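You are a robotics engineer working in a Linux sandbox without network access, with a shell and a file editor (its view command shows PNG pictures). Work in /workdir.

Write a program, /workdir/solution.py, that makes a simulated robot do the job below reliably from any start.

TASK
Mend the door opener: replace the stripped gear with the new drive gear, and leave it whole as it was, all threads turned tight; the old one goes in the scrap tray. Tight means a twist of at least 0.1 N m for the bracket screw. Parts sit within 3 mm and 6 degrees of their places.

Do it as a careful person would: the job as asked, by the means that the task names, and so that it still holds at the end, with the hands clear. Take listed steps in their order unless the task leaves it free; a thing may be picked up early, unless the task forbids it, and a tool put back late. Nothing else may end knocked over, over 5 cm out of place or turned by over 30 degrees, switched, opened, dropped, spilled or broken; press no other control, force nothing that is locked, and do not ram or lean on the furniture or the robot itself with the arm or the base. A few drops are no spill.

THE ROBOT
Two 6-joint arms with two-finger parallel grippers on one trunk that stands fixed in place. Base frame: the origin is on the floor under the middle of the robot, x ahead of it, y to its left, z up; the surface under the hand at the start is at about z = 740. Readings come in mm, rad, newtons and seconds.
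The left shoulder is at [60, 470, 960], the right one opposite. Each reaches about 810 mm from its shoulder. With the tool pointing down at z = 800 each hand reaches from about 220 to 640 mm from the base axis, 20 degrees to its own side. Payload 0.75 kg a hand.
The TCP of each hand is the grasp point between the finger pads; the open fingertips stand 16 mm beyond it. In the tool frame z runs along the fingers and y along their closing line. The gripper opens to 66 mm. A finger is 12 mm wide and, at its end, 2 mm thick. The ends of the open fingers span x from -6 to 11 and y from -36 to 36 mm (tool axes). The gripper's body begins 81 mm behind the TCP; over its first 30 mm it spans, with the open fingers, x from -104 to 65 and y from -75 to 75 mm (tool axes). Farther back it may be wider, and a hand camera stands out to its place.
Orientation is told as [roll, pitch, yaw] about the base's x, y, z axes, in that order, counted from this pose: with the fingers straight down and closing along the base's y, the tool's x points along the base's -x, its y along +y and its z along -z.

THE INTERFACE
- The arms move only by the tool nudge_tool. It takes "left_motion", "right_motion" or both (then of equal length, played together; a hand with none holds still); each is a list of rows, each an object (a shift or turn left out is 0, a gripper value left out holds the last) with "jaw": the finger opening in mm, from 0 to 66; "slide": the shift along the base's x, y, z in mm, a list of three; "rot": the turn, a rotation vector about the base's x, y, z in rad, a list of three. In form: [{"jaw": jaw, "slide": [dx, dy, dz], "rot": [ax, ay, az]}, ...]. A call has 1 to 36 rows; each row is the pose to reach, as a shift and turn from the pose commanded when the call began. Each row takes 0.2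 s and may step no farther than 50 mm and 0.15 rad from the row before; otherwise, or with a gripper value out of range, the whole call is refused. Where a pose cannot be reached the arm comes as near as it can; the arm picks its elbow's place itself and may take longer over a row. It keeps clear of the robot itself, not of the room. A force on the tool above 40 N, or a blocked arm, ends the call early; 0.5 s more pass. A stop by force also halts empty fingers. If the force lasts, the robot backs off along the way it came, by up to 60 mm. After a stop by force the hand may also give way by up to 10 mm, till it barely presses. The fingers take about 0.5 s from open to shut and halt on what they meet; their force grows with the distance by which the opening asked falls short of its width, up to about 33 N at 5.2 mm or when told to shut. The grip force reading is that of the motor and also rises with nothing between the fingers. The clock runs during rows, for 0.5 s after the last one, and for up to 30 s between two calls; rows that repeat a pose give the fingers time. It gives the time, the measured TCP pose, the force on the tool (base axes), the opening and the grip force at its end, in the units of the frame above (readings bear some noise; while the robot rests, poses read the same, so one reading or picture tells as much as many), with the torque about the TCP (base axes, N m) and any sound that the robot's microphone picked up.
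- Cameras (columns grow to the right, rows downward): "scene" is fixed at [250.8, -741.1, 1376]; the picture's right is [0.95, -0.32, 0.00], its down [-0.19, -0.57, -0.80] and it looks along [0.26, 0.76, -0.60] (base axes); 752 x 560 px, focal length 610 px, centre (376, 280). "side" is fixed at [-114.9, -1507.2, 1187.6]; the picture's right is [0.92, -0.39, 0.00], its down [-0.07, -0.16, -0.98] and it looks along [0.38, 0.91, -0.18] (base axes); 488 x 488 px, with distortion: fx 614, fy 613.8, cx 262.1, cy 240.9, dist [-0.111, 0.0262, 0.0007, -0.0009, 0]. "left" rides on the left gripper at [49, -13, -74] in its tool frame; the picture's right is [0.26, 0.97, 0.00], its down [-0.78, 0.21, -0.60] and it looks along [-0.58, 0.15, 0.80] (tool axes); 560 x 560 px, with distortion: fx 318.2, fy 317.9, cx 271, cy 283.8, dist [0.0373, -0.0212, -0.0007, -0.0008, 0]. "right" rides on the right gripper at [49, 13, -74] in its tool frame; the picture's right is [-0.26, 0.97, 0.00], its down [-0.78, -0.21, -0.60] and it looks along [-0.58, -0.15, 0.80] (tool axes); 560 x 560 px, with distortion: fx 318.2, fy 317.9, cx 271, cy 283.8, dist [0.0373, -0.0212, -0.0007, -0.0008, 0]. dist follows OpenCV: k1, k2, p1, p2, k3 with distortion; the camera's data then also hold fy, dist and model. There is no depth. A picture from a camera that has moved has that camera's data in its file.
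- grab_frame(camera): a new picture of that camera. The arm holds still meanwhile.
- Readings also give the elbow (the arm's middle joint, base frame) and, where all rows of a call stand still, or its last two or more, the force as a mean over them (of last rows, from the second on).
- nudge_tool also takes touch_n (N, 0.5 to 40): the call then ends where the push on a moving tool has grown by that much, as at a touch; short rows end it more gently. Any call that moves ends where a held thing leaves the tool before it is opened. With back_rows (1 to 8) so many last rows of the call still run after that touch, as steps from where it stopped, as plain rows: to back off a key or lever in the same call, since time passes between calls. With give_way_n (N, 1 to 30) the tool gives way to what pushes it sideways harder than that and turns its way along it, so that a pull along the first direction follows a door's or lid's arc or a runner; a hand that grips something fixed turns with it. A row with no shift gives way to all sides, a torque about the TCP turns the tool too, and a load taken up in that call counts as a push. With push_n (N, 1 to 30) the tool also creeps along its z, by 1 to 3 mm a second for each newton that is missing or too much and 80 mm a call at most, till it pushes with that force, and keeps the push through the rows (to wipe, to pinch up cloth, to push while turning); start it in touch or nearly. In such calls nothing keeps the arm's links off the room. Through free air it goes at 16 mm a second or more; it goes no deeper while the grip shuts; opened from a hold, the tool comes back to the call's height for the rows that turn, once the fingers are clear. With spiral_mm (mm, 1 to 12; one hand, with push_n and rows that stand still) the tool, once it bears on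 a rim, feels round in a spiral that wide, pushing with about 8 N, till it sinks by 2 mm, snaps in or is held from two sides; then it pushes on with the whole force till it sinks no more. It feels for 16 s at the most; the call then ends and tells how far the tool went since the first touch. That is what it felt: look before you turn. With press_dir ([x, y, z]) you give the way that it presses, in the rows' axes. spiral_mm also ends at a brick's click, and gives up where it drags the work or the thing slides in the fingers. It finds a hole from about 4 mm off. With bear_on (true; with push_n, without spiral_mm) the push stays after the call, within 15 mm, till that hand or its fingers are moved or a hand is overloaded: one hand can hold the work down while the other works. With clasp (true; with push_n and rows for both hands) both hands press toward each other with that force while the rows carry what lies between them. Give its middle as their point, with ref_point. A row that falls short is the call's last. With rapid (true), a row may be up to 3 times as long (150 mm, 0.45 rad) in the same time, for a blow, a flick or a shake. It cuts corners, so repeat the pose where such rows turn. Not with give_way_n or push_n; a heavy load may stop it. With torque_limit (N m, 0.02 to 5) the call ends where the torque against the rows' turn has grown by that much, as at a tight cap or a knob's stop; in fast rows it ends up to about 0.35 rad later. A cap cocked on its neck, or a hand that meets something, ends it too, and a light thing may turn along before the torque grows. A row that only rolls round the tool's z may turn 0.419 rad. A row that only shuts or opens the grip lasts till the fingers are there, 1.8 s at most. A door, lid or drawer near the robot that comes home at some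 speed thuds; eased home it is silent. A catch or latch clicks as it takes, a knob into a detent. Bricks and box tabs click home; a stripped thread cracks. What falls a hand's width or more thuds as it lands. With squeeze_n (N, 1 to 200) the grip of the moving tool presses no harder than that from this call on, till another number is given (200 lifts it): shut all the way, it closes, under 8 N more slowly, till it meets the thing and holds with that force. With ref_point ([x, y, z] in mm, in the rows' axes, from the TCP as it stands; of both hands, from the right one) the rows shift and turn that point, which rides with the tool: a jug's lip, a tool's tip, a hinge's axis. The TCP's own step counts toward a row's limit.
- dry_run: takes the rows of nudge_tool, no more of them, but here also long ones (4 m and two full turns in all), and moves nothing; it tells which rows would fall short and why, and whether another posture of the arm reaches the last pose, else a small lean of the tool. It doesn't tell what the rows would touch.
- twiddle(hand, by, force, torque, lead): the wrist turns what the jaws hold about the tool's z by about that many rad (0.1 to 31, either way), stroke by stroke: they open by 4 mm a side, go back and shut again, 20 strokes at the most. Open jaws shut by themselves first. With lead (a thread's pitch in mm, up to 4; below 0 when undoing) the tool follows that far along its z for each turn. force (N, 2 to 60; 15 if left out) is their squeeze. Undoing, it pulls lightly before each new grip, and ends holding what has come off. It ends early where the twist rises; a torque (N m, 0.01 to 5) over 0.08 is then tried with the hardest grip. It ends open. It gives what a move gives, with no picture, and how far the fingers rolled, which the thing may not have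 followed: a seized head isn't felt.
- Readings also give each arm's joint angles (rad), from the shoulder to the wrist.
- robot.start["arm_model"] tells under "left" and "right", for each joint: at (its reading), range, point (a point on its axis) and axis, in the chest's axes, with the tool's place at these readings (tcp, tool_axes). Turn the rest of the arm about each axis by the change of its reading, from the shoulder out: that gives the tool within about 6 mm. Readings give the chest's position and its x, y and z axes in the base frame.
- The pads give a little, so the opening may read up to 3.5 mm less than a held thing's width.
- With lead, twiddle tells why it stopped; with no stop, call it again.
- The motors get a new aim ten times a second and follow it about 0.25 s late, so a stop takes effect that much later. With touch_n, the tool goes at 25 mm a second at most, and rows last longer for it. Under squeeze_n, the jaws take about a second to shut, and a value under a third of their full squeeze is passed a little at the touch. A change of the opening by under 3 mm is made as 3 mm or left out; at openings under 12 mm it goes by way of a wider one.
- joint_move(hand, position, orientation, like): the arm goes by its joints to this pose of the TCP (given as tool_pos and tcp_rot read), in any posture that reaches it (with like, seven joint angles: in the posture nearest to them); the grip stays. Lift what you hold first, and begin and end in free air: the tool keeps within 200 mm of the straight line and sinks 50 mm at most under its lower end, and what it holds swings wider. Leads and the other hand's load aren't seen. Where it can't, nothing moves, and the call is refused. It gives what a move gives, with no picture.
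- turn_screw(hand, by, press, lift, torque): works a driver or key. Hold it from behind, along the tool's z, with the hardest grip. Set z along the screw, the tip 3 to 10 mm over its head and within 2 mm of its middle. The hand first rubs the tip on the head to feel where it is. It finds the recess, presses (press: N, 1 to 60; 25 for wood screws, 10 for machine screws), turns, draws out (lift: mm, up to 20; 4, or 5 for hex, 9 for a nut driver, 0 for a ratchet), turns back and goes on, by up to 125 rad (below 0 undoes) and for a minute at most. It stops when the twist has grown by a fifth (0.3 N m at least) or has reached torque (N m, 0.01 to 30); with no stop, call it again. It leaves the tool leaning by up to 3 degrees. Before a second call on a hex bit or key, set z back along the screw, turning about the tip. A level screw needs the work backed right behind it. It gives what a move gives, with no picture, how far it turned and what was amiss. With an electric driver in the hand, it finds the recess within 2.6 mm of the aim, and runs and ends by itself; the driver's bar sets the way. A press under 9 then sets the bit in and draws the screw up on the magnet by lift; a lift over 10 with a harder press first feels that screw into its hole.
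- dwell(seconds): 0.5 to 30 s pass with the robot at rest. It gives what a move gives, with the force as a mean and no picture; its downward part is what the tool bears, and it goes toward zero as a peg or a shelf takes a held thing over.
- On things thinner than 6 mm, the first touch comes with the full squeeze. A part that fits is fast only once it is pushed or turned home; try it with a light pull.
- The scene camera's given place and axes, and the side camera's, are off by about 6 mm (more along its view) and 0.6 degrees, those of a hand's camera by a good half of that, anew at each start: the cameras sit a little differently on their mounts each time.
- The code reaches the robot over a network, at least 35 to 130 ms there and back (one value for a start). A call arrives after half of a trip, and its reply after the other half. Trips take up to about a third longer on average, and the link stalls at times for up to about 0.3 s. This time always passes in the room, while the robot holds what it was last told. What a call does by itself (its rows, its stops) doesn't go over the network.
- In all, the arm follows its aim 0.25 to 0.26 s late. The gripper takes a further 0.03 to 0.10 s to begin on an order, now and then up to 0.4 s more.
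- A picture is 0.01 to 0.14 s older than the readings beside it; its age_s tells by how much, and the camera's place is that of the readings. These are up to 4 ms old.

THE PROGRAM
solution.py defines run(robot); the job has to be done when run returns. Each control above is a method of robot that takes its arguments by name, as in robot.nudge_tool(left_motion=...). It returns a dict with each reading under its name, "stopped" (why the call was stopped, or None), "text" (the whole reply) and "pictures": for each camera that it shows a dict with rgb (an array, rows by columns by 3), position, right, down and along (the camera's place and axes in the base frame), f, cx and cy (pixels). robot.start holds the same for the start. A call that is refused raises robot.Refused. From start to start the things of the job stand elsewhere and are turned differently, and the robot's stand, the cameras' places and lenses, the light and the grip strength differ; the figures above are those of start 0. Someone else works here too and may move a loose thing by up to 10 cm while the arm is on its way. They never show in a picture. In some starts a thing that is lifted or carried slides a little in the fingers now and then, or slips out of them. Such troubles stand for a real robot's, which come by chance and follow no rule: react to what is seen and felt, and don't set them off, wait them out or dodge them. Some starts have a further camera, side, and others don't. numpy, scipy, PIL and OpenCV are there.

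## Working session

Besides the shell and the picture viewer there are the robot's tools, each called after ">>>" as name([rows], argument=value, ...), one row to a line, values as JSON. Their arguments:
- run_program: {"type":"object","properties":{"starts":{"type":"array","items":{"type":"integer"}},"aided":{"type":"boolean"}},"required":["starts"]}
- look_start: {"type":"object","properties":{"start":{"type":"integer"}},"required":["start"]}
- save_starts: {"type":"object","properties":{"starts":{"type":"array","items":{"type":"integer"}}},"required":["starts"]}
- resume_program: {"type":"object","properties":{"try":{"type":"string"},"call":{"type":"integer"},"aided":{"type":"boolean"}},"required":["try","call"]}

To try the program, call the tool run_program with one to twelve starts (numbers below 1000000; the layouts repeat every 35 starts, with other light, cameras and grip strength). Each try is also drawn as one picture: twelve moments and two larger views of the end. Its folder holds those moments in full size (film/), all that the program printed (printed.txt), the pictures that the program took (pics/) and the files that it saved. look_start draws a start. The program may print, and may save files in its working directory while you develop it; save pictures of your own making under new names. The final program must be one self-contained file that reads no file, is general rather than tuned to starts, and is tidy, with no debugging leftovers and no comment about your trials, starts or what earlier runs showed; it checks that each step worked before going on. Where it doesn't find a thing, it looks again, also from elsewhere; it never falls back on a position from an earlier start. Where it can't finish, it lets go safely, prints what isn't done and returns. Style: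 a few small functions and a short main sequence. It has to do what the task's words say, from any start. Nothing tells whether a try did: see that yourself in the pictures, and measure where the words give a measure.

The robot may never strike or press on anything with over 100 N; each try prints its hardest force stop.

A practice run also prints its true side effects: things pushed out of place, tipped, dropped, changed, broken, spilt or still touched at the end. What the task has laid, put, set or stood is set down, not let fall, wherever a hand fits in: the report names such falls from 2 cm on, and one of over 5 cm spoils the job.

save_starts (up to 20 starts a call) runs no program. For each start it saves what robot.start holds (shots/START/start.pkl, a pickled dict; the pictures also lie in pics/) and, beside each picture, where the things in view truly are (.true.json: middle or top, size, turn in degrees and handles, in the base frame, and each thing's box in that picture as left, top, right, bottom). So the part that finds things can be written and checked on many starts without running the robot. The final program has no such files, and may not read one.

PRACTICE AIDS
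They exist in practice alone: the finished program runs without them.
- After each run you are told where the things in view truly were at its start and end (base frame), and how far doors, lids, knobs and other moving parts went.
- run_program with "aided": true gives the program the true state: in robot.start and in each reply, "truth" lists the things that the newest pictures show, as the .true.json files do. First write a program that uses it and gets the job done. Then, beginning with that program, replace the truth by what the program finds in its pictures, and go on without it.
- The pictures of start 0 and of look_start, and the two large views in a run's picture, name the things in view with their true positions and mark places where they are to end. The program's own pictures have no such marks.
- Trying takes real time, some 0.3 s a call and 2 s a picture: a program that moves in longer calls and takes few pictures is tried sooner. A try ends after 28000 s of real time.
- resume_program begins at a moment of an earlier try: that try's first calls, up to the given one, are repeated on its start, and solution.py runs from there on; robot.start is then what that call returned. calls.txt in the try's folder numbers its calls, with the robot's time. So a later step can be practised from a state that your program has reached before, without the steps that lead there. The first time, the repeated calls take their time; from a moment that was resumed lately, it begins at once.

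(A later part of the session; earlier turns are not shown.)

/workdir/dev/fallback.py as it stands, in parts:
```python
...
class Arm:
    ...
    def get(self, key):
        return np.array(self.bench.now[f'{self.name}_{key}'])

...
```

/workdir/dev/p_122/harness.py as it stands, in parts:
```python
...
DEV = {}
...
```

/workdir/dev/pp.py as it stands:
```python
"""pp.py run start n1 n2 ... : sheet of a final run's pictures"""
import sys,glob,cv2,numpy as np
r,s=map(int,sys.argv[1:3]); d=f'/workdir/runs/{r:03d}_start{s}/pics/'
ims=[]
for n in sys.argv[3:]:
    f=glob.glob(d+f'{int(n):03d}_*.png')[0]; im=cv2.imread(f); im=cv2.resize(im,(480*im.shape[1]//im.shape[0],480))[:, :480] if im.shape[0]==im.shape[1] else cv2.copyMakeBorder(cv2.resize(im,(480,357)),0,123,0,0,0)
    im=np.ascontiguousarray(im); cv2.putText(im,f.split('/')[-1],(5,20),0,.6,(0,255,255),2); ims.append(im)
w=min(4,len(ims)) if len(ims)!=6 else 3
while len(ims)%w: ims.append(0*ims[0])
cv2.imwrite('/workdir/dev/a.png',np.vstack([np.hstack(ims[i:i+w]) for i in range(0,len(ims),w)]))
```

View /workdir/runs/122_start1088/film.png

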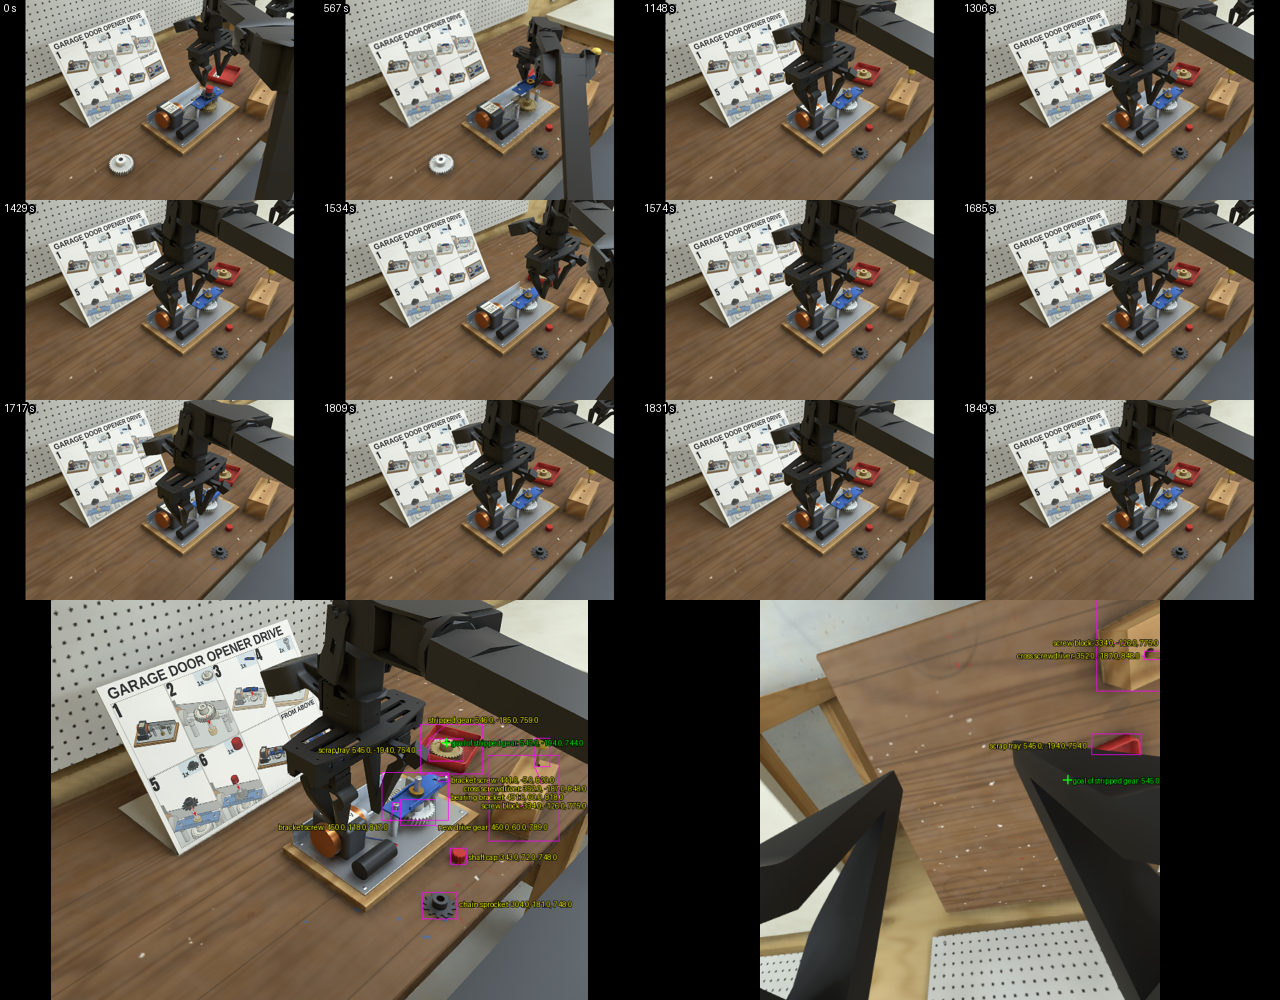

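```bash
cd /workdir/dev; d=../runs/122_start1088; ls $d/pics | grep png | tr '\n' ' ' | sed 's/.png//g'; echo; grep -v "nudge_tool$\|dwell\|grab_frame" $d/calls.txt | tr '\n' ';'
```

```text
000_left 000_right 000_scene 000_side 006_left 013_right 015_scene 019_left 025_right 029_right 037_left 060_left 072_left 084_left 1001_scene 1005_right 1007_scene 1010_right 1012_scene 1016_left 1018_scene 1021_left 1023_scene 1027_right 1029_scene 1032_right 1034_scene 1037_left 1039_scene 103_left 1042_left 1046_left 1052_left 1057_left 1060_left 1063_left 1066_left 1069_left 1072_left 1080_left 1085_right 1088_right 1092_left 1094_scene 1097_left 1099_scene 1103_right 1105_scene 1108_right 1110_scene 1114_left 1116_scene 1119_left 1121_scene 1125_right 1127_scene 112_left 1130_right 1132_scene 1135_left 1137_scene 1140_left 1144_left 1150_left 1155_left 1158_left 1161_left 1164_left 1167_left 1170_left 1177_left 1182_right 1185_right 1189_left 1191_scene 1194_left 1196_scene 119_left 1200_right 1207_right 1209_scene 1212_right 1214_scene 1218_left 1220_scene 1223_left 1225_scene 1229_right 1231_scene 1234_right 1236_scene 1239_left 1241_scene 1244_left 1248_left 1254_left 1259_left 125_left 1262_left 1265_left 1268_left 1271_left 1274_left 1282_left 1287_right 128_left 1290_right 1294_left 1296_scene 1299_left 1301_scene 1305_right 1307_scene 1310_right 1312_scene 1316_left 1318_scene 1321_left 1323_scene 1327_right 1329_scene 1332_right 1334_scene 1337_left 1339_scene 1342_left 178_left 182_left 238_left 241_left 250_left 255_left 258_left 312_left 315_left 362_left 365_left 374_left 397_left 400_left 408_left 415_right 437_right 440_right 449_right 454_left 474_left 501_left 510_left 525_left 528_left 531_left 554_left 561_left 567_left 570_left 579_left 584_left 587_left 593_left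 598_left 601_left 630_left 633_left 637_left 640_left 643_left 646_left 654_left 656_scene 661_right 667_right 669_scene 674_right 676_scene 680_left 684_left 686_scene 689_left 691_scene 695_right 702_right 704_scene 707_right 709_scene 713_left 715_scene 718_left 720_scene 724_right 726_scene 729_right 731_scene 734_left 736_scene 739_left 743_left 749_left 754_left 757_left 760_left 763_left 766_left 769_left 777_left 783_right 785_scene 788_right 790_scene 794_left 796_scene 799_left 801_scene 805_right 807_scene 810_right 812_scene 816_left 818_scene 821_left 823_scene 827_right 829_scene 832_right 834_scene 837_left 839_scene 842_left 846_left 852_left 857_left 860_left 863_left 866_left 869_left 872_left 880_left 885_right 889_right 891_scene 895_left 897_scene 900_left 902_scene 906_right 908_scene 911_right 913_scene 917_left 919_scene 922_left 924_scene 928_right 930_scene 933_right 935_scene 938_left 940_scene 943_left 947_left 953_left 958_left 961_left 964_left 967_left 970_left 973_left 981_left 986_right 989_right 994_left 996_scene 999_left 
1 0.9 s joint_move;6 10.9 s joint_move;435 731.0 s joint_move;437 736.6 s joint_move;439 741.4 s joint_move;441 764.3 s joint_move;493 844.8 s joint_move;
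```

```bash
cd /workdir/dev; python3 pp.py 122 1088 362 365 374 397 400 408 510 525 528 531 554 561
```

```text
(no output)
```

View /workdir/dev/a.png

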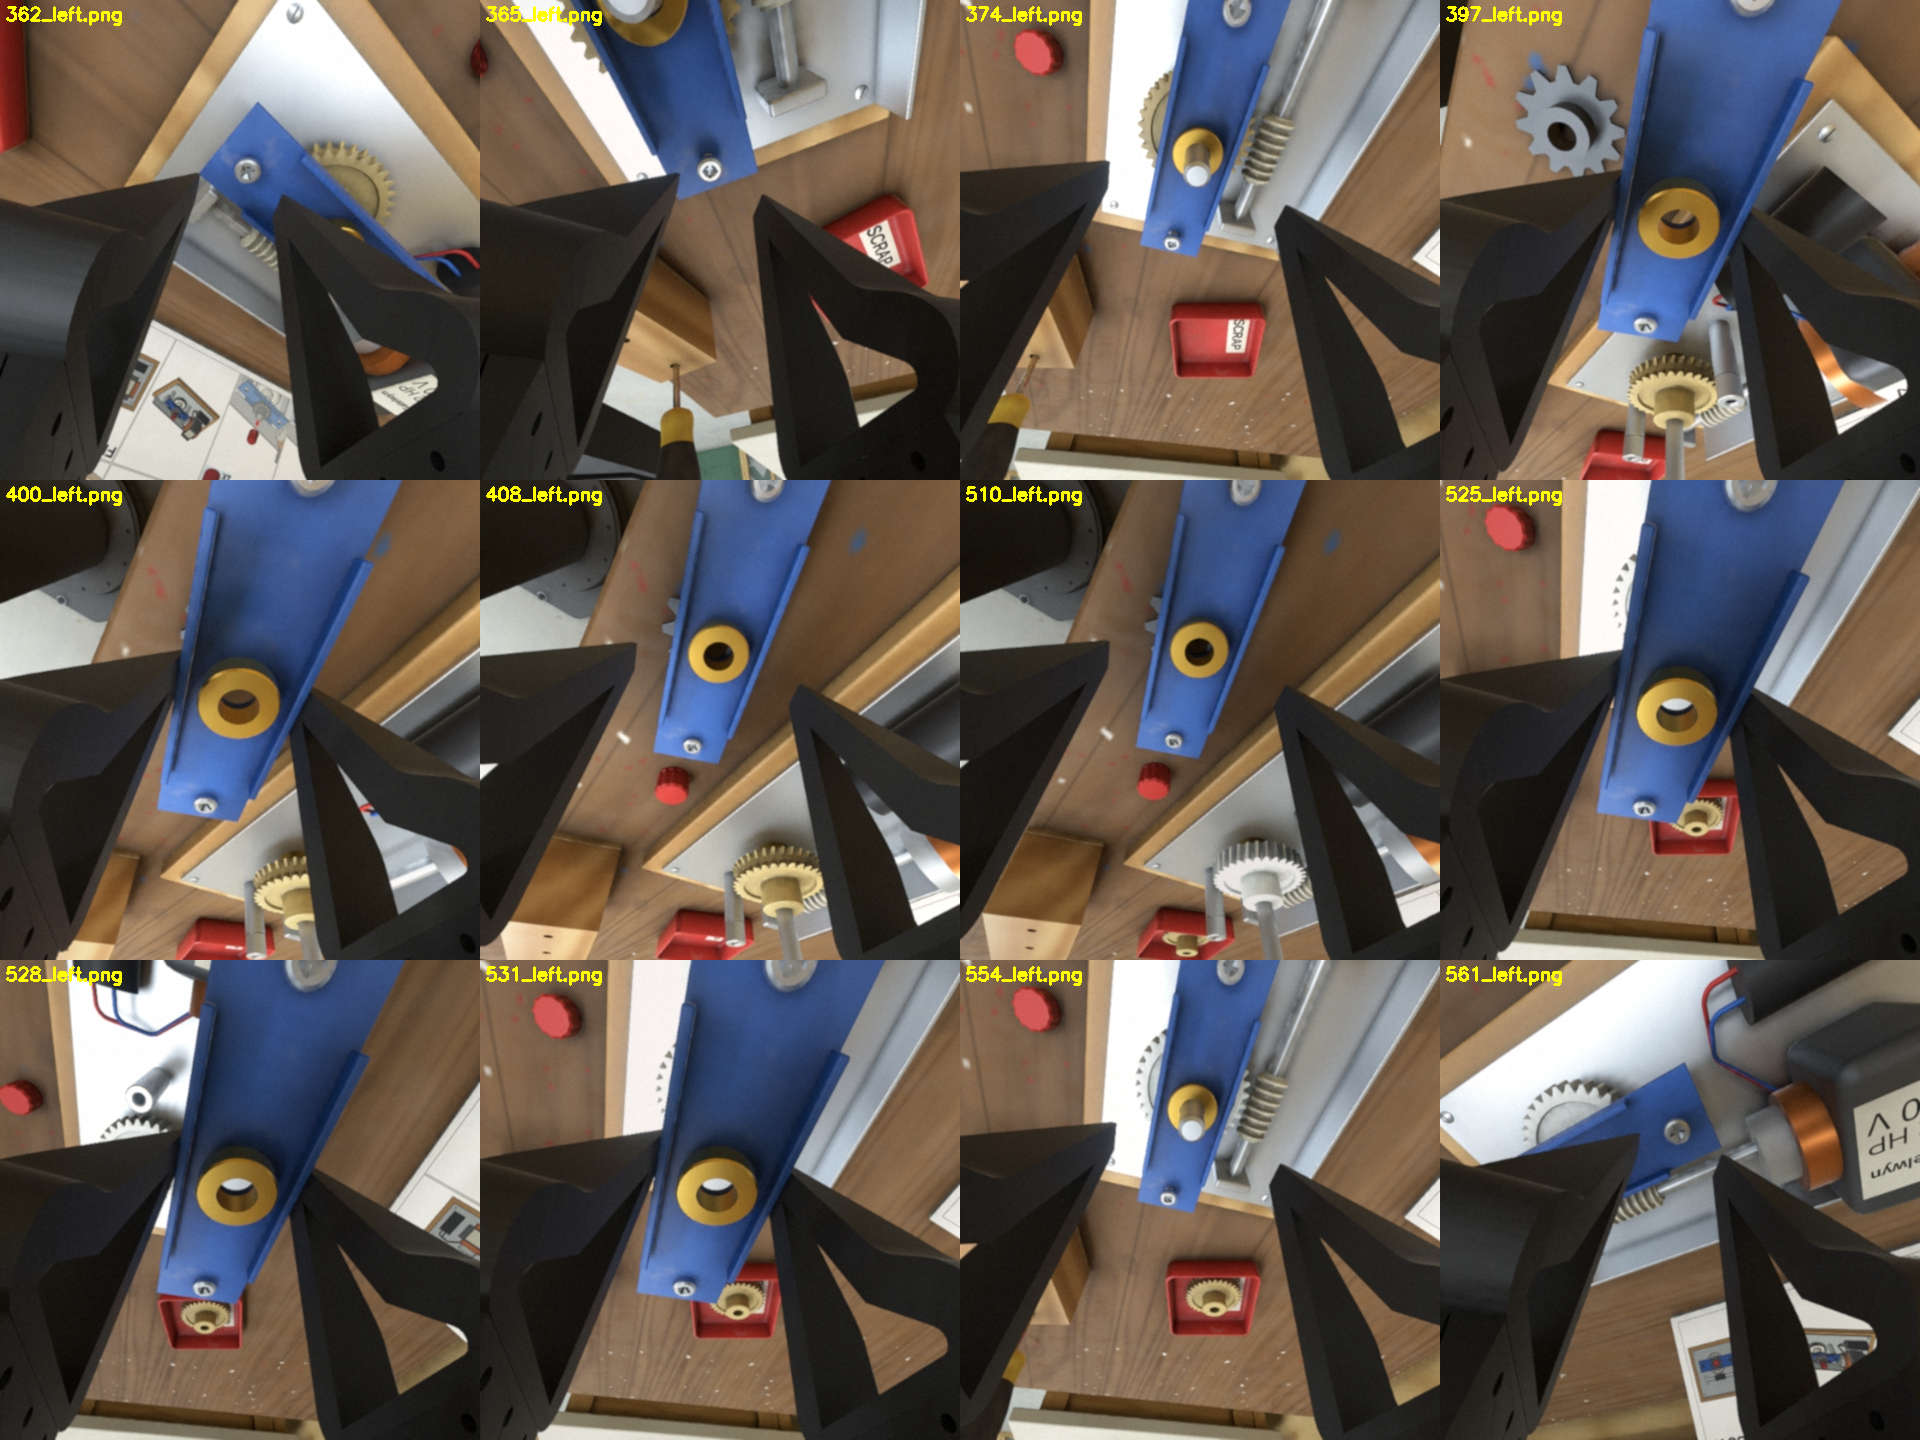

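```bash
cd /workdir/dev; python3 pp.py 122 1088 579 584 587 593 598 601 630 633 637 654 777 880; sed -n '540,612p' ../runs/122_start1088/calls.txt | tr '\n' ';'
```

```text
540 903.9 s nudge_tool;541 905.5 s nudge_tool;542 906.7 s dwell;543 906.8 s grab_frame;544 909.3 s nudge_tool;545 910.4 s dwell;546 910.5 s grab_frame;547 911.7 s nudge_tool;548 912.8 s nudge_tool;549 915.8 s nudge_tool;550 917.8 s nudge_tool;551 919.0 s nudge_tool;552 920.2 s nudge_tool;553 921.5 s nudge_tool;554 922.7 s nudge_tool;555 924.5 s nudge_tool;556 926.4 s nudge_tool;557 930.0 s nudge_tool;558 930.8 s nudge_tool;559 931.8 s nudge_tool;560 935.7 s nudge_tool;561 936.7 s nudge_tool;562 937.9 s nudge_tool;563 939.1 s nudge_tool;564 940.3 s nudge_tool;565 942.2 s nudge_tool;566 943.6 s nudge_tool;567 947.2 s nudge_tool;568 948.2 s nudge_tool;569 949.2 s nudge_tool;570 950.1 s nudge_tool;571 951.2 s nudge_tool;572 954.2 s nudge_tool;573 955.3 s dwell;574 955.4 s grab_frame;575 957.8 s nudge_tool;576 958.9 s dwell;577 959.0 s grab_frame;578 960.3 s nudge_tool;579 961.4 s dwell;580 961.5 s grab_frame;581 963.6 s nudge_tool;582 964.8 s dwell;583 964.9 s grab_frame;584 966.4 s nudge_tool;585 967.5 s dwell;586 967.6 s grab_frame;587 969.7 s nudge_tool;588 970.8 s dwell;589 970.9 s grab_frame;590 971.8 s nudge_tool;591 972.8 s nudge_tool;592 973.9 s nudge_tool;593 975.7 s nudge_tool;594 977.7 s nudge_tool;595 978.8 s nudge_tool;596 979.9 s dwell;597 980.0 s grab_frame;598 981.5 s dwell;599 981.6 s grab_frame;600 987.2 s nudge_tool;601 988.4 s nudge_tool;602 990.8 s nudge_tool;603 991.9 s dwell;604 992.0 s grab_frame;605 993.1 s nudge_tool;606 995.9 s nudge_tool;607 997.7 s nudge_tool;608 999.6 s nudge_tool;609 1000.7 s dwell;610 1000.8 s grab_frame;611 1002.2 s dwell;612 1002.3 s grab_frame;
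```

View /workdir/dev/a.png

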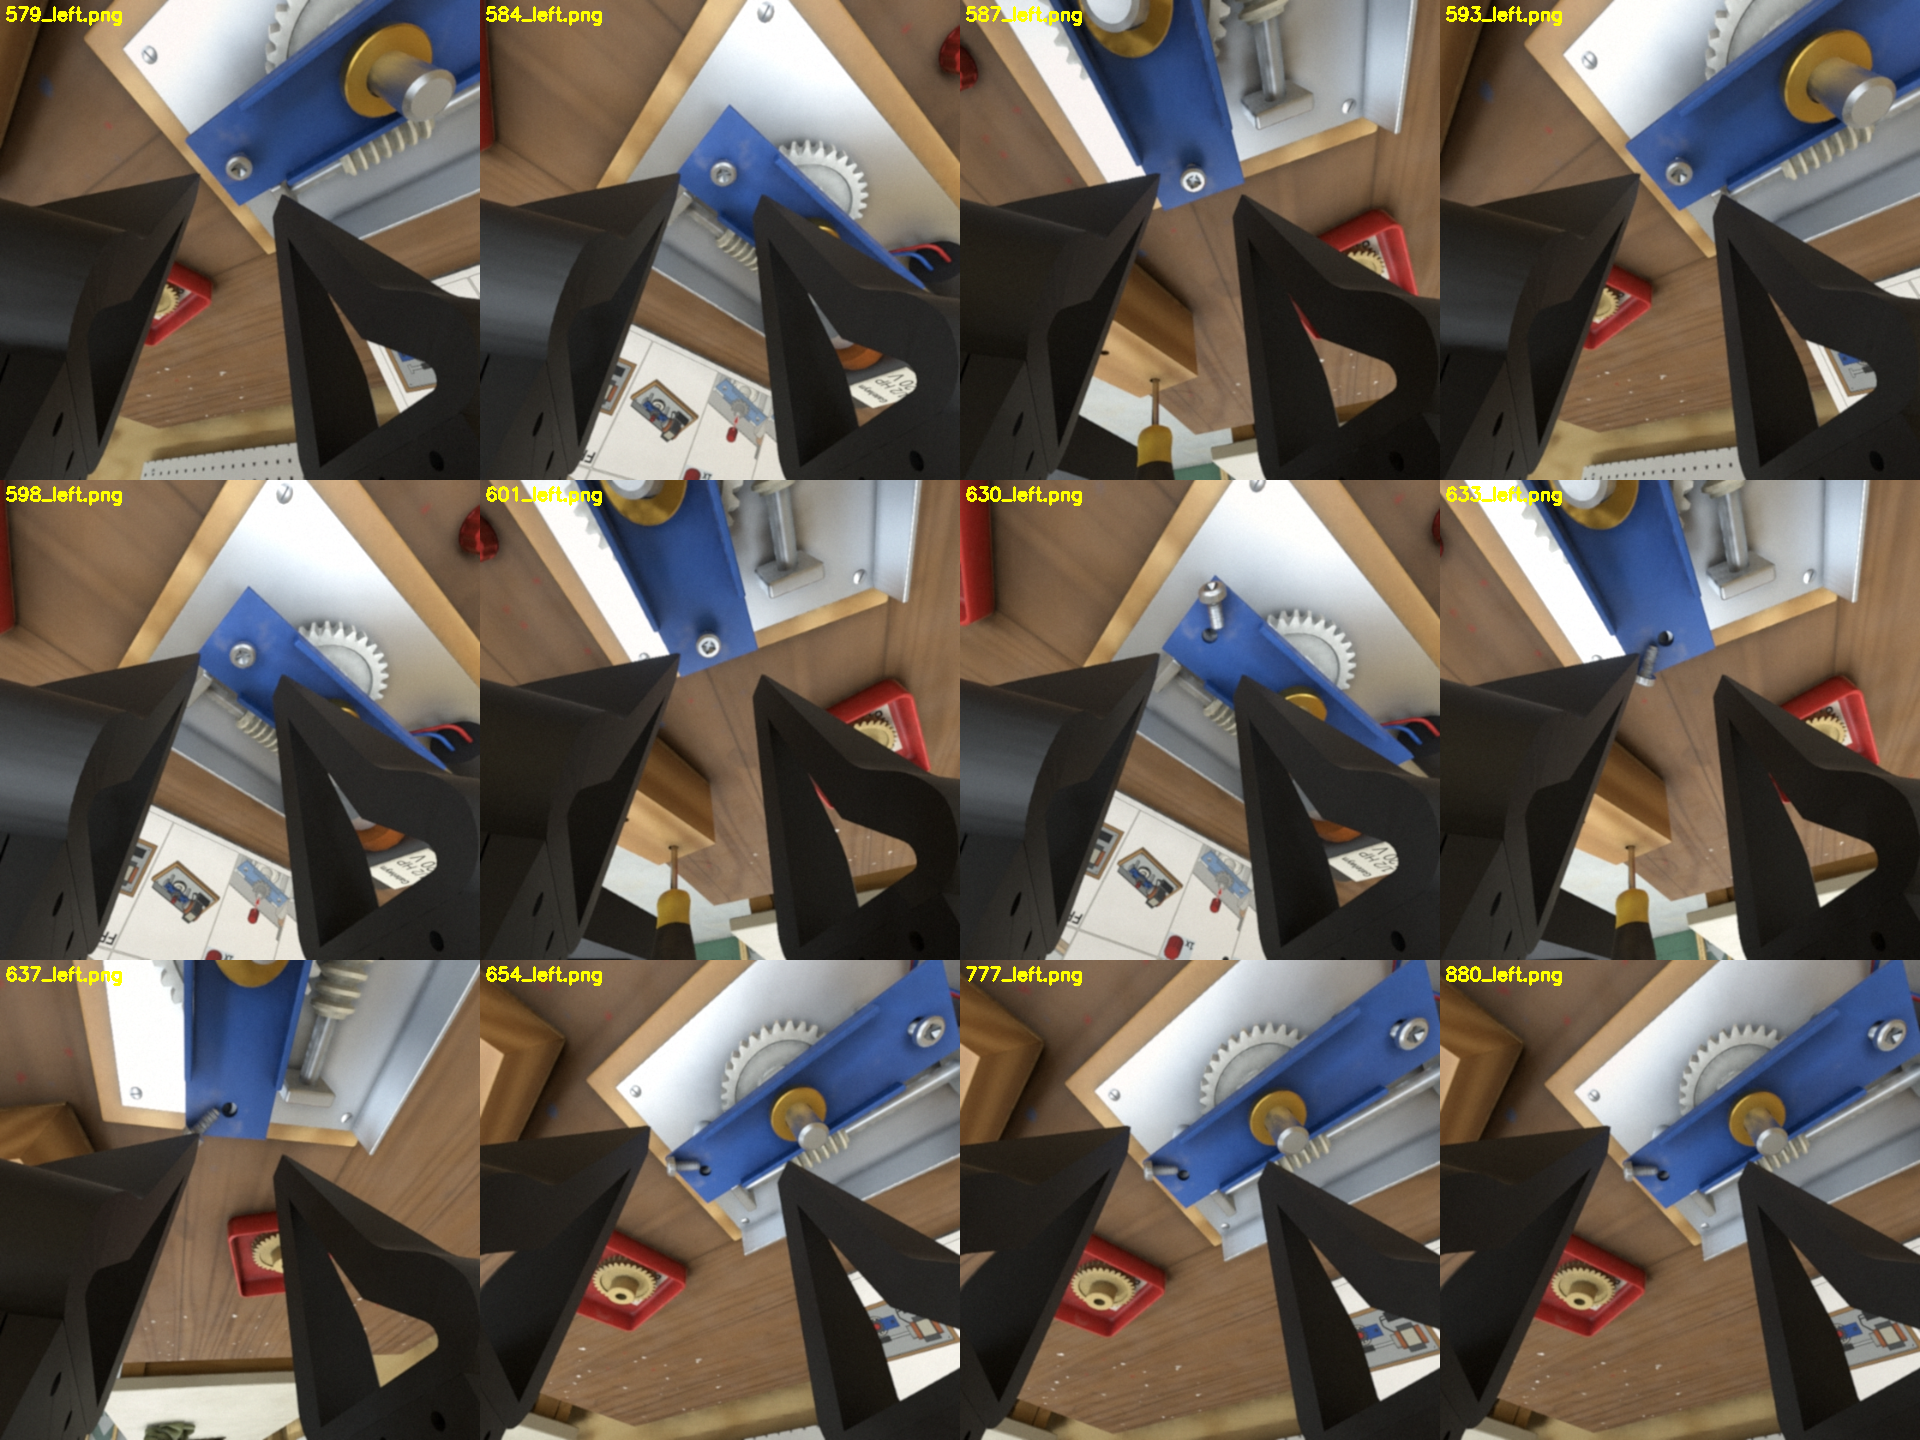

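```bash
cd /workdir/dev; cat > x_cap.py <<'EOF'
_stand = stand_screw


def stand_screw(bench, name):
    DEV['stands'] = DEV.get('stands', 0) + 1
    if DEV['stands'] > 2:
        raise RuntimeError('cap')
    return _stand(bench, name)
EOF
python3 mp.py last=10 x=x_cap
```

```text
(no output)
```

>>> run_program(starts=[1088], aided=true)

```text
start 1088: the program ran to its end; ended at 1060 s after 644 calls; force stops 0; side effects: none; picture: runs/123_start1088/film.png
truly, at the start (base frame, mm): new drive gear middle [480.0, 429.0, 755.0], turned -46.0 degrees; bearing bracket middle [450.0, 60.0, 818.0], turned -90.0 degrees; chain sprocket middle [450.0, 60.0, 833.0], turned -90.0 degrees; bracket screw middle [450.0, 118.0, 811.0], turned -90.0 degrees; bracket screw middle [450.0, 2.0, 811.0], turned -90.0 degrees; shaft cap middle [450.0, 60.0, 851.0], turned -90.0 degrees; stripped gear middle [450.0, 60.0, 789.0], turned -90.0 degrees; scrap tray inside top [545.0, -194.0, 744.0], turned 16.0 degrees; cross screwdriver middle [352.0, -187.0, 848.0], turned -95.0 degrees; screw block middle [334.0, -126.0, 775.0], turned -77.0 degrees; scrap tray middle [545.0, -194.0, 754.0], turned -74.0 degrees
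truly, at the end (base frame, mm): new drive gear middle [450.0, 60.0, 789.0], turned -131.0 degrees; bearing bracket middle [451.0, 60.0, 818.0], turned -89.0 degrees; chain sprocket middle [329.0, 181.0, 748.0], turned -91.0 degrees; bracket screw middle [450.0, 118.0, 817.0], turned -104.0 degrees; bracket screw middle [450.0, 2.0, 811.0], turned -121.0 degrees; shaft cap middle [342.0, 73.0, 748.0], turned -99.0 degrees; stripped gear middle [550.0, -193.0, 759.0], turned -113.0 degrees; scrap tray inside top [545.0, -194.0, 744.0], turned 16.0 degrees; screw block middle [334.0, -126.0, 775.0], turned -77.0 degrees; cross screwdriver middle [352.0, -187.0, 848.0], turned -95.0 degrees; scrap tray middle [545.0, -194.0, 754.0], turned -74.0 degrees; leaflet middle [787.0, 200.0, 873.0], turned -88.0 degrees
 644  1059 ## end 10 cpu 26.15
```

```bash
cd /workdir/dev; cat p/a_vision.py; cat ../runs/122_start1088/pics/654_left.json; cat x_stand.py; cat util.py | head -60
```

```text
"""Replace the stripped drive gear of the door opener.

Lengths are in mm, angles in rad, poses are 4 x 4 matrices in the base frame.
"""
import copy
import itertools

import cv2
import numpy as np
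from numpy.linalg import inv, norm
from scipy.ndimage import maximum_filter1d
from scipy.spatial.transform import Rotation

TABLE = 740
UP = np.array([0., 0, 1])
DOWN = np.diag([-1., 1., -1.])


class Failed(Exception):
    """A step did not work."""


class Missed(Failed):
    """An attempt went wrong in a way that another one may mend."""


class Stuck(Missed):
    """A part does not come off the shaft."""


# ---------------------------------------------------------------- poses

def turn(v):
    return Rotation.from_rotvec(v).as_matrix()


def turn_of(R):
    return Rotation.from_matrix(R).as_rotvec()


def pose(p=(0, 0, 0), R=np.eye(3)):
    T = np.eye(4)
    T[:3, :3], T[:3, 3] = R, p
    return T


def apply(T, P):
    return np.asarray(P, float) @ T[:3, :3].T + T[:3, 3]


def gap_to(A, B):
    """The shift and turn that take pose A to pose B."""
    return np.r_[B[:3, 3] - A[:3, 3], turn_of(B[:3, :3] @ A[:3, :3].T)]


def moved(T, d):
    return pose(T[:3, 3] + d[:3], turn(d[3:]) @ T[:3, :3])


def about(p, v):
    """The turn v about the point p."""
    return pose(p, turn(v)) @ pose(-p)


def raised(T, dz):
    return pose(UP * dz) @ T


def heading(v):
    return np.arctan2(v[1], v[0])


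def lean(T):
    return np.arccos(min(abs(T[2, 2]), 1))


def level(p, yaw=0.):
    return pose(p, turn(UP * yaw))


def flat(T):
    return level(T[:3, 3], heading(T[:, 0]))


def spun(T, yaw):
    """The pose T turned about its own axis to face that way."""
    return T @ level((0, 0, 0), heading(T[:3, :2].T @ [np.cos(yaw), np.sin(yaw), 0]))


def pointing(yaw, tilt=0.):
    """Axes of a hand that points down, tilted toward the heading yaw."""
    return turn(UP * yaw) @ turn([0, -tilt, 0]) @ DOWN


def first(option):
    return option[0]


def spread(*sigma):
    return np.diag(np.square(np.array(sigma, float)))


# ---------------------------------------------------------------- pictures

MAP = np.stack(np.meshgrid(np.arange(150, 800, 2.), np.arange(-700, 700, 2.)), -1)


class View:
    """A picture (red, green, blue, and how far it is from dark grey) with the pose of its camera."""

    def __init__(self, picture, T=None):
        rgb = np.asarray(picture['rgb'], np.float32)
        self.rgb = np.dstack([rgb, 1.5 * rgb.max(2) - rgb.min(2)])
        self.img = cv2.GaussianBlur(self.rgb, (0, 0), .8)
        self.f = np.array([picture['f'], picture.get('fy', picture['f'])])
        self.c = np.array([picture['cx'], picture['cy']]) - .5
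        self.dist = np.array(picture.get('dist', np.zeros(5)), float)
        axes = turn(turn_of(np.array([picture['right'], picture['down'], picture['along']]).T))
        self.T = pose(picture['position'], axes) if T is None else T
        self.hidden = np.zeros(self.rgb.shape[:2], np.uint8)

    def coarser(self, p, grain):
        """This view with pixels of at least grain mm at the point p."""
        size = min(round(len(self.rgb) * norm(p - self.T[:3, 3]) / self.f[0] / grain), len(self.rgb))
        view, k = copy.copy(self), size / len(self.rgb)
        view.rgb, view.hidden = (cv2.resize(a, None, fx=k, fy=k, interpolation=cv2.INTER_AREA)
                                 for a in (self.rgb, self.hidden))
        view.img, view.f, view.c = cv2.GaussianBlur(view.rgb, (0, 0), 1.), self.f * k, (self.c + .5) * k - .5
        return view

    def project(self, P):
        q = (P - self.T[:3, 3]) @ self.T[:3, :3]
        x, y = np.moveaxis(q[..., :2] / np.maximum(q[..., 2:], 1.), -1, 0)
        k1, k2, p1, p2, _ = self.dist
        r = np.minimum(x * x + y * y, 2.)
        g = 1 + k1 * r + k2 * r * r
        return self.c + self.f * np.stack([x * g + 2 * p1 * x * y + p2 * (r + 2 * x * x),
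                                           y * g + 2 * p2 * x * y + p1 * (r + 2 * y * y)], -1)

    def ray(self, u):
        K = np.array([[self.f[0], 0, self.c[0]], [0, self.f[1], self.c[1]], [0, 0, 1]])
        d = self.T[:3, :3] @ np.r_[cv2.undistortPoints(np.array([[u]], float), K, self.dist).ravel(), 1]
        return d / norm(d)

    def colour(self, u):
        m = np.asarray(u, np.float32)
        return cv2.remap(self.img, m[..., 0], m[..., 1], cv2.INTER_LINEAR, borderMode=cv2.BORDER_REPLICATE)

    def shows(self, u):
        h, w = self.hidden.shape
        x, y = np.clip(u[..., 0], 0, w - 1).astype(int), np.clip(u[..., 1], 0, h - 1).astype(int)
        return (x > 2) & (x < w - 3) & (y > 2) & (y < h - 3) & (self.hidden[y, x] == 0)

    def without(self, P):
        """This view with all that lies behind the points P left out."""
        view, hull = copy.copy(self), cv2.convexHull(np.clip(self.project(P), -3000, 3000).astype(np.int32))
        view.hidden = cv2.polylines(cv2.fillConvexPoly(self.hidden.copy(), hull, 1), [hull], True, 1, 9)
        return view

    def plan(self, z):
        """Red, green and blue on the map's cells at the height z; zero where nothing is seen."""
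        u = self.project(np.dstack([MAP, np.full(MAP.shape[:2], z)]))
        return np.moveaxis(self.colour(u)[..., :3] * self.shows(u)[..., None], -1, 0)

    def patches(self, colour, z, size, bridge=6):
        """Level poses of the patches of a colour that measure about size at the height z."""
        mask = cv2.morphologyEx(colour(*self.plan(z)).astype(np.uint8), cv2.MORPH_OPEN, np.ones((3, 3)))
        mask = cv2.morphologyEx(mask, cv2.MORPH_CLOSE, np.ones((bridge // 2, bridge // 2)))
        for contour in cv2.findContours(mask, cv2.RETR_EXTERNAL, cv2.CHAIN_APPROX_SIMPLE)[0]:
            middle, sides, angle = cv2.minAreaRect(MAP[contour[:, 0, 1], contour[:, 0, 0]].astype(np.float32))
            ratio = np.sort(sides) / np.sort(size)
            if ratio.min() > .55 and ratio.max() < 1.9:
                yield level([*middle, z], np.radians(angle + 90 * (sides[0] > sides[1])))


def red(r, g, b):
    return r > 2.1 * g + 5


def blue(r, g, b):
    return b > 1.25 * r + 8


def cream(r, g, b):
    return (g > .7 * r) & (b * r < .9 * g * g) & (r > 80)


def yellow(r, g, b):
    return cream(r, g, b) & (b * r < .66 * g * g)


def brown(r, g, b):
    return (r > 1.15 * g) & (r < 1.9 * g) & (g > 1.1 * b) & (r > 35)


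def white(r, g, b):
    return (b > .55 * r) & (b > 1.7 * np.median(b[brown(r, g, b)]))


def steel(r, g, b):
    return (r < .7 * b * np.median((r / (b + 1))[brown(r, g, b)])) & (b < 1.6 * r)


def grey(r, g, b):
    return steel(r, g, b) & ~white(r, g, b)


# ---------------------------------------------------------------- outlines
# One row for each sample of an edge: point, tangent, outward direction, the colour that the inside
# has more of, and the height of the wall below the edge.

BLUE, RED, WOOD, PALE = np.array([[-1, 0, 1, 0], [1, -1, 0, 0], [.8, .4, -.7, 0], [.7, .5, -.4, 0]])
WHITE, LIGHT, DARK, STEEL = np.array([[0, .3, .7, 0], [.33, .33, .33, 0], [0, 0, 0, -1], [-1, 0, 1, -.3]])


def line(a, b, out, cue, wall=0., step=5.):
    a, b = np.array(a, float), np.array(b, float)
    n = max(2, int(norm(b - a) / step))
    return np.hstack([a + np.outer((np.arange(n) + .5) / n, b - a),
                      np.tile(np.r_[(b - a) / norm(b - a), out, cue, wall], (n, 1))])


def ring(r, z, cue, wall=0., n=24, at=(0, 0)):
    a = np.arange(n) * 2 * np.pi / n
    out = np.stack([np.cos(a), np.sin(a), 0 * a], 1)
    return np.hstack([out * r + [*at, z], np.cross(UP, out), out, np.tile(np.r_[cue, wall], (n, 1))])


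def turned(*profile):
    """Points on a round body, from pairs of radius and height."""
    return np.vstack([ring(r, z, LIGHT, n=12)[:, :3] for r, z in profile])


def oblong(x, y, z, cue, wall=0., corner=0., step=5.):
    sides = [((s * x, corner - y, z), (s * x, y - corner, z), (s, 0, 0)) for s in (-1, 1)]
    ends = [((corner - x, s * y, z), (x - corner, s * y, z), (0, s, 0)) for s in (-1, 1)]
    return np.vstack([line(*edge, cue, wall, step) for edge in sides + ends])


def toothed(root, tip, count, z, cue, wall):
    a = (np.arange(count)[:, None] + [-.375, -.15, .15, .375]).ravel() * 2 * np.pi / count
    P = np.c_[np.c_[np.cos(a), np.sin(a)] * np.tile([root, tip, tip, root], count)[:, None], np.full(len(a), z)]
    return np.vstack([line(p, q, np.cross(q - p, UP) / norm(q - p), cue, wall) for p, q in zip(P, np.roll(P, -1, 0))])


def placed(E, T):
    return np.hstack([apply(T, E[:, :3]), E[:, 3:6] @ T[:3, :3].T, E[:, 6:9] @ T[:3, :3].T, E[:, 9:]])


def lay(view, E, T):
    """The points of the outline E that bound it in this view, their pixels and outward normals."""
    P = E[:, :3].copy()
    P[:, 2] -= E[:, 13] * (np.sum((apply(inv(T), view.T[:3, 3]) - P) * E[:, 6:9], 1) > 0)
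    u, along, out = (view.project(apply(T, P + d)) for d in (0, E[:, 3:6] * .1, E[:, 6:9] * .1))
    n = (along - u)[:, ::-1] * [1, -1]
    return P, u, n * (np.sign(np.sum(n * (out - u), 1)) / (norm(n, axis=1) + 1e-9))[:, None]


def match(view, E, u, n, reach, least):
    """How far along its normal each sample meets a fitting edge, and how clear that is."""
    d = np.arange(-reach - 2, reach + 2.01, .5)
    probe = u[:, None] + d[:, None] * n[:, None]
    side = (n[:, ::-1] * [1, -1])[:, None]
    c = sum(np.einsum('ndk,nk->nd', view.colour(probe + k * side), E[:, 9:13]) for k in (-1.5, 0, 1.5)) / 3
    s = (c[:, :-6] - c[:, 6:]) * view.shows(probe[:, 3:-3])
    a, b, c, d = s[:, :-2], s[:, 1:-1], s[:, 2:], d[4:-4]
    peak = (b >= a) & (b >= c) & (a > 0) & (c > 0) & (b > least)
    best = np.arange(len(s)), np.argmax(peak * b * np.exp(-.35 * (d / reach) ** 2), 1)
    a, b, c = a[best], b[best], c[best]
    return d[best[1]] + .25 * (a - c) / np.minimum(a - 2 * b + c, -1e-6), peak[best] * np.minimum(b / (3 * least), 1)


def fit(view, E, expected, pivot, doubt, guess=None, reaches=(10, 7, 5, 3, 2, 2), least=7):
    """Fit an outline's pose to a view. Gives the pose, the share that matches, and the doubt left."""
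    T = expected if guess is None else guess
    local, prior = apply(inv(expected), pivot), inv(doubt)
    for reach in reaches:
        P, u, n = lay(view, E, T)
        seen = view.shows(u)
        if seen.sum() < max(6, .15 * len(E)):
            return expected, 0., doubt
        P, u, n = P[seen], u[seen], n[seen]
        off, w = match(view, E[seen], u, n, reach, least)
        goal = u + off[:, None] * n
        for scale in (reach / 2, reach / 3, reach / 4):
            X, c = apply(T, P), apply(T, local)
            u = view.project(X)
            r = np.sum((goal - u) * n, 1)
            g = np.stack([np.sum((view.project(X + e * .1) - u) * n, 1) * 10 for e in np.eye(3)], 1)
            J, W = np.hstack([g, np.cross(X - c, g)]), .5 * w / (1 + (r / max(scale, .6)) ** 2) ** 2
            H = J.T @ (J * W[:, None]) + prior
            d = np.linalg.solve(H, J.T @ (W * r) - prior @ np.r_[c - pivot, gap_to(expected, T)[3:]])
            T = pose(d[:3]) @ about(c, d[3:]) @ T
    return T, np.average((w > 0) & (abs(r) < 1.2), weights=1 / (((n @ n.T) ** 8).sum(1) + 10)), inv(H)


def sweep(view, E, T, span, step=3, count=3):
    """The likeliest poses among those that T gives when it is swung about the camera."""
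    _, u, n = lay(view, E, T)
    seen = view.shows(u)
    if seen.sum() < 6:
        return [T]
    g = np.arange(-span, span + 1, step)
    shifts = np.stack(np.meshgrid(g, g), -1).reshape(-1, 1, 2)
    at = u + shifts
    s = np.einsum('snk,nk->sn', view.colour(at - 4 * n) - view.colour(at + 4 * n), E[:, 9:13])
    score = (np.clip(s, -15, 40) * view.shows(at) / (((n @ n.T) ** 8 * seen).sum(1) + 10)).sum(1)
    middle, eye, poses = u[seen].mean(0), view.T[:3, 3], []
    for _ in range(count):
        best = shifts[np.argmax(score), 0]
        score[norm(shifts[:, 0] - best, axis=1) < 9] = -np.inf
        poses.append(about(eye, np.cross(view.ray(middle), view.ray(middle + best))) @ T)
    return poses


def best_fit(fits):
    return max(fits, key=lambda f: f[1], default=(None, 0.))


{"position": [389.4, 53.1, 955.6], "right": [0.5922, 0.8046, 0.0448], "down": [0.6334, -0.499, 0.5916], "along": [0.4983, -0.3219, -0.8051], "f": 318.2, "cx": 271.0, "cy": 283.8, "fy": 317.9, "dist": [0.0373, -0.0212, -0.0007, -0.0008, 0], "model": "radial", "age_s": 0.041}def extra(bench):
    for arm in bench.arms:
        arm.sync()
    start = DEV['n']
    plain = Bench.picture
    def picture(self, camera):
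        if DEV['n'] > start + 420:
            raise Failed('long enough')
        return plain(self, camera)
    Bench.picture = picture
    for name in ('right', 'left'):
        for k in range(3):
            height = head_height(*visit(bench, name))
            say('## height', name, height)
            if height is not None:
                break
            attempt(bench, stand_screw, name)
import json,pickle,numpy as np,cv2
def truth(s):
    th={}
    for c in ['scene','right','left','side']:
        try:
            for t in json.load(open(f'/workdir/shots/{s}/pics/000_{c}.true.json'))['things']:
                key=t['name']
                if key in th and th[key].get('centre')!=t.get('centre'): key=key+' b'
                th.setdefault(key,t)
        except FileNotFoundError: pass
    return th
def start(s): return pickle.load(open(f'/workdir/shots/{s}/start.pkl','rb'))
def sheet(ims,cols,path,size=None):
    if size: ims=[cv2.resize(i,size,interpolation=cv2.INTER_AREA) for i in ims]
    h=max(i.shape[0] for i in ims); w=max(i.shape[1] for i in ims)
    rows=(len(ims)+cols-1)//cols
    out=np.zeros((rows*h,cols*w,3),np.uint8)
    for k,i in enumerate(ims): out[k//cols*h:k//cols*h+i.shape[0],k%cols*w:k%cols*w+i.shape[1]]=i
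    cv2.imwrite(path,out)
```

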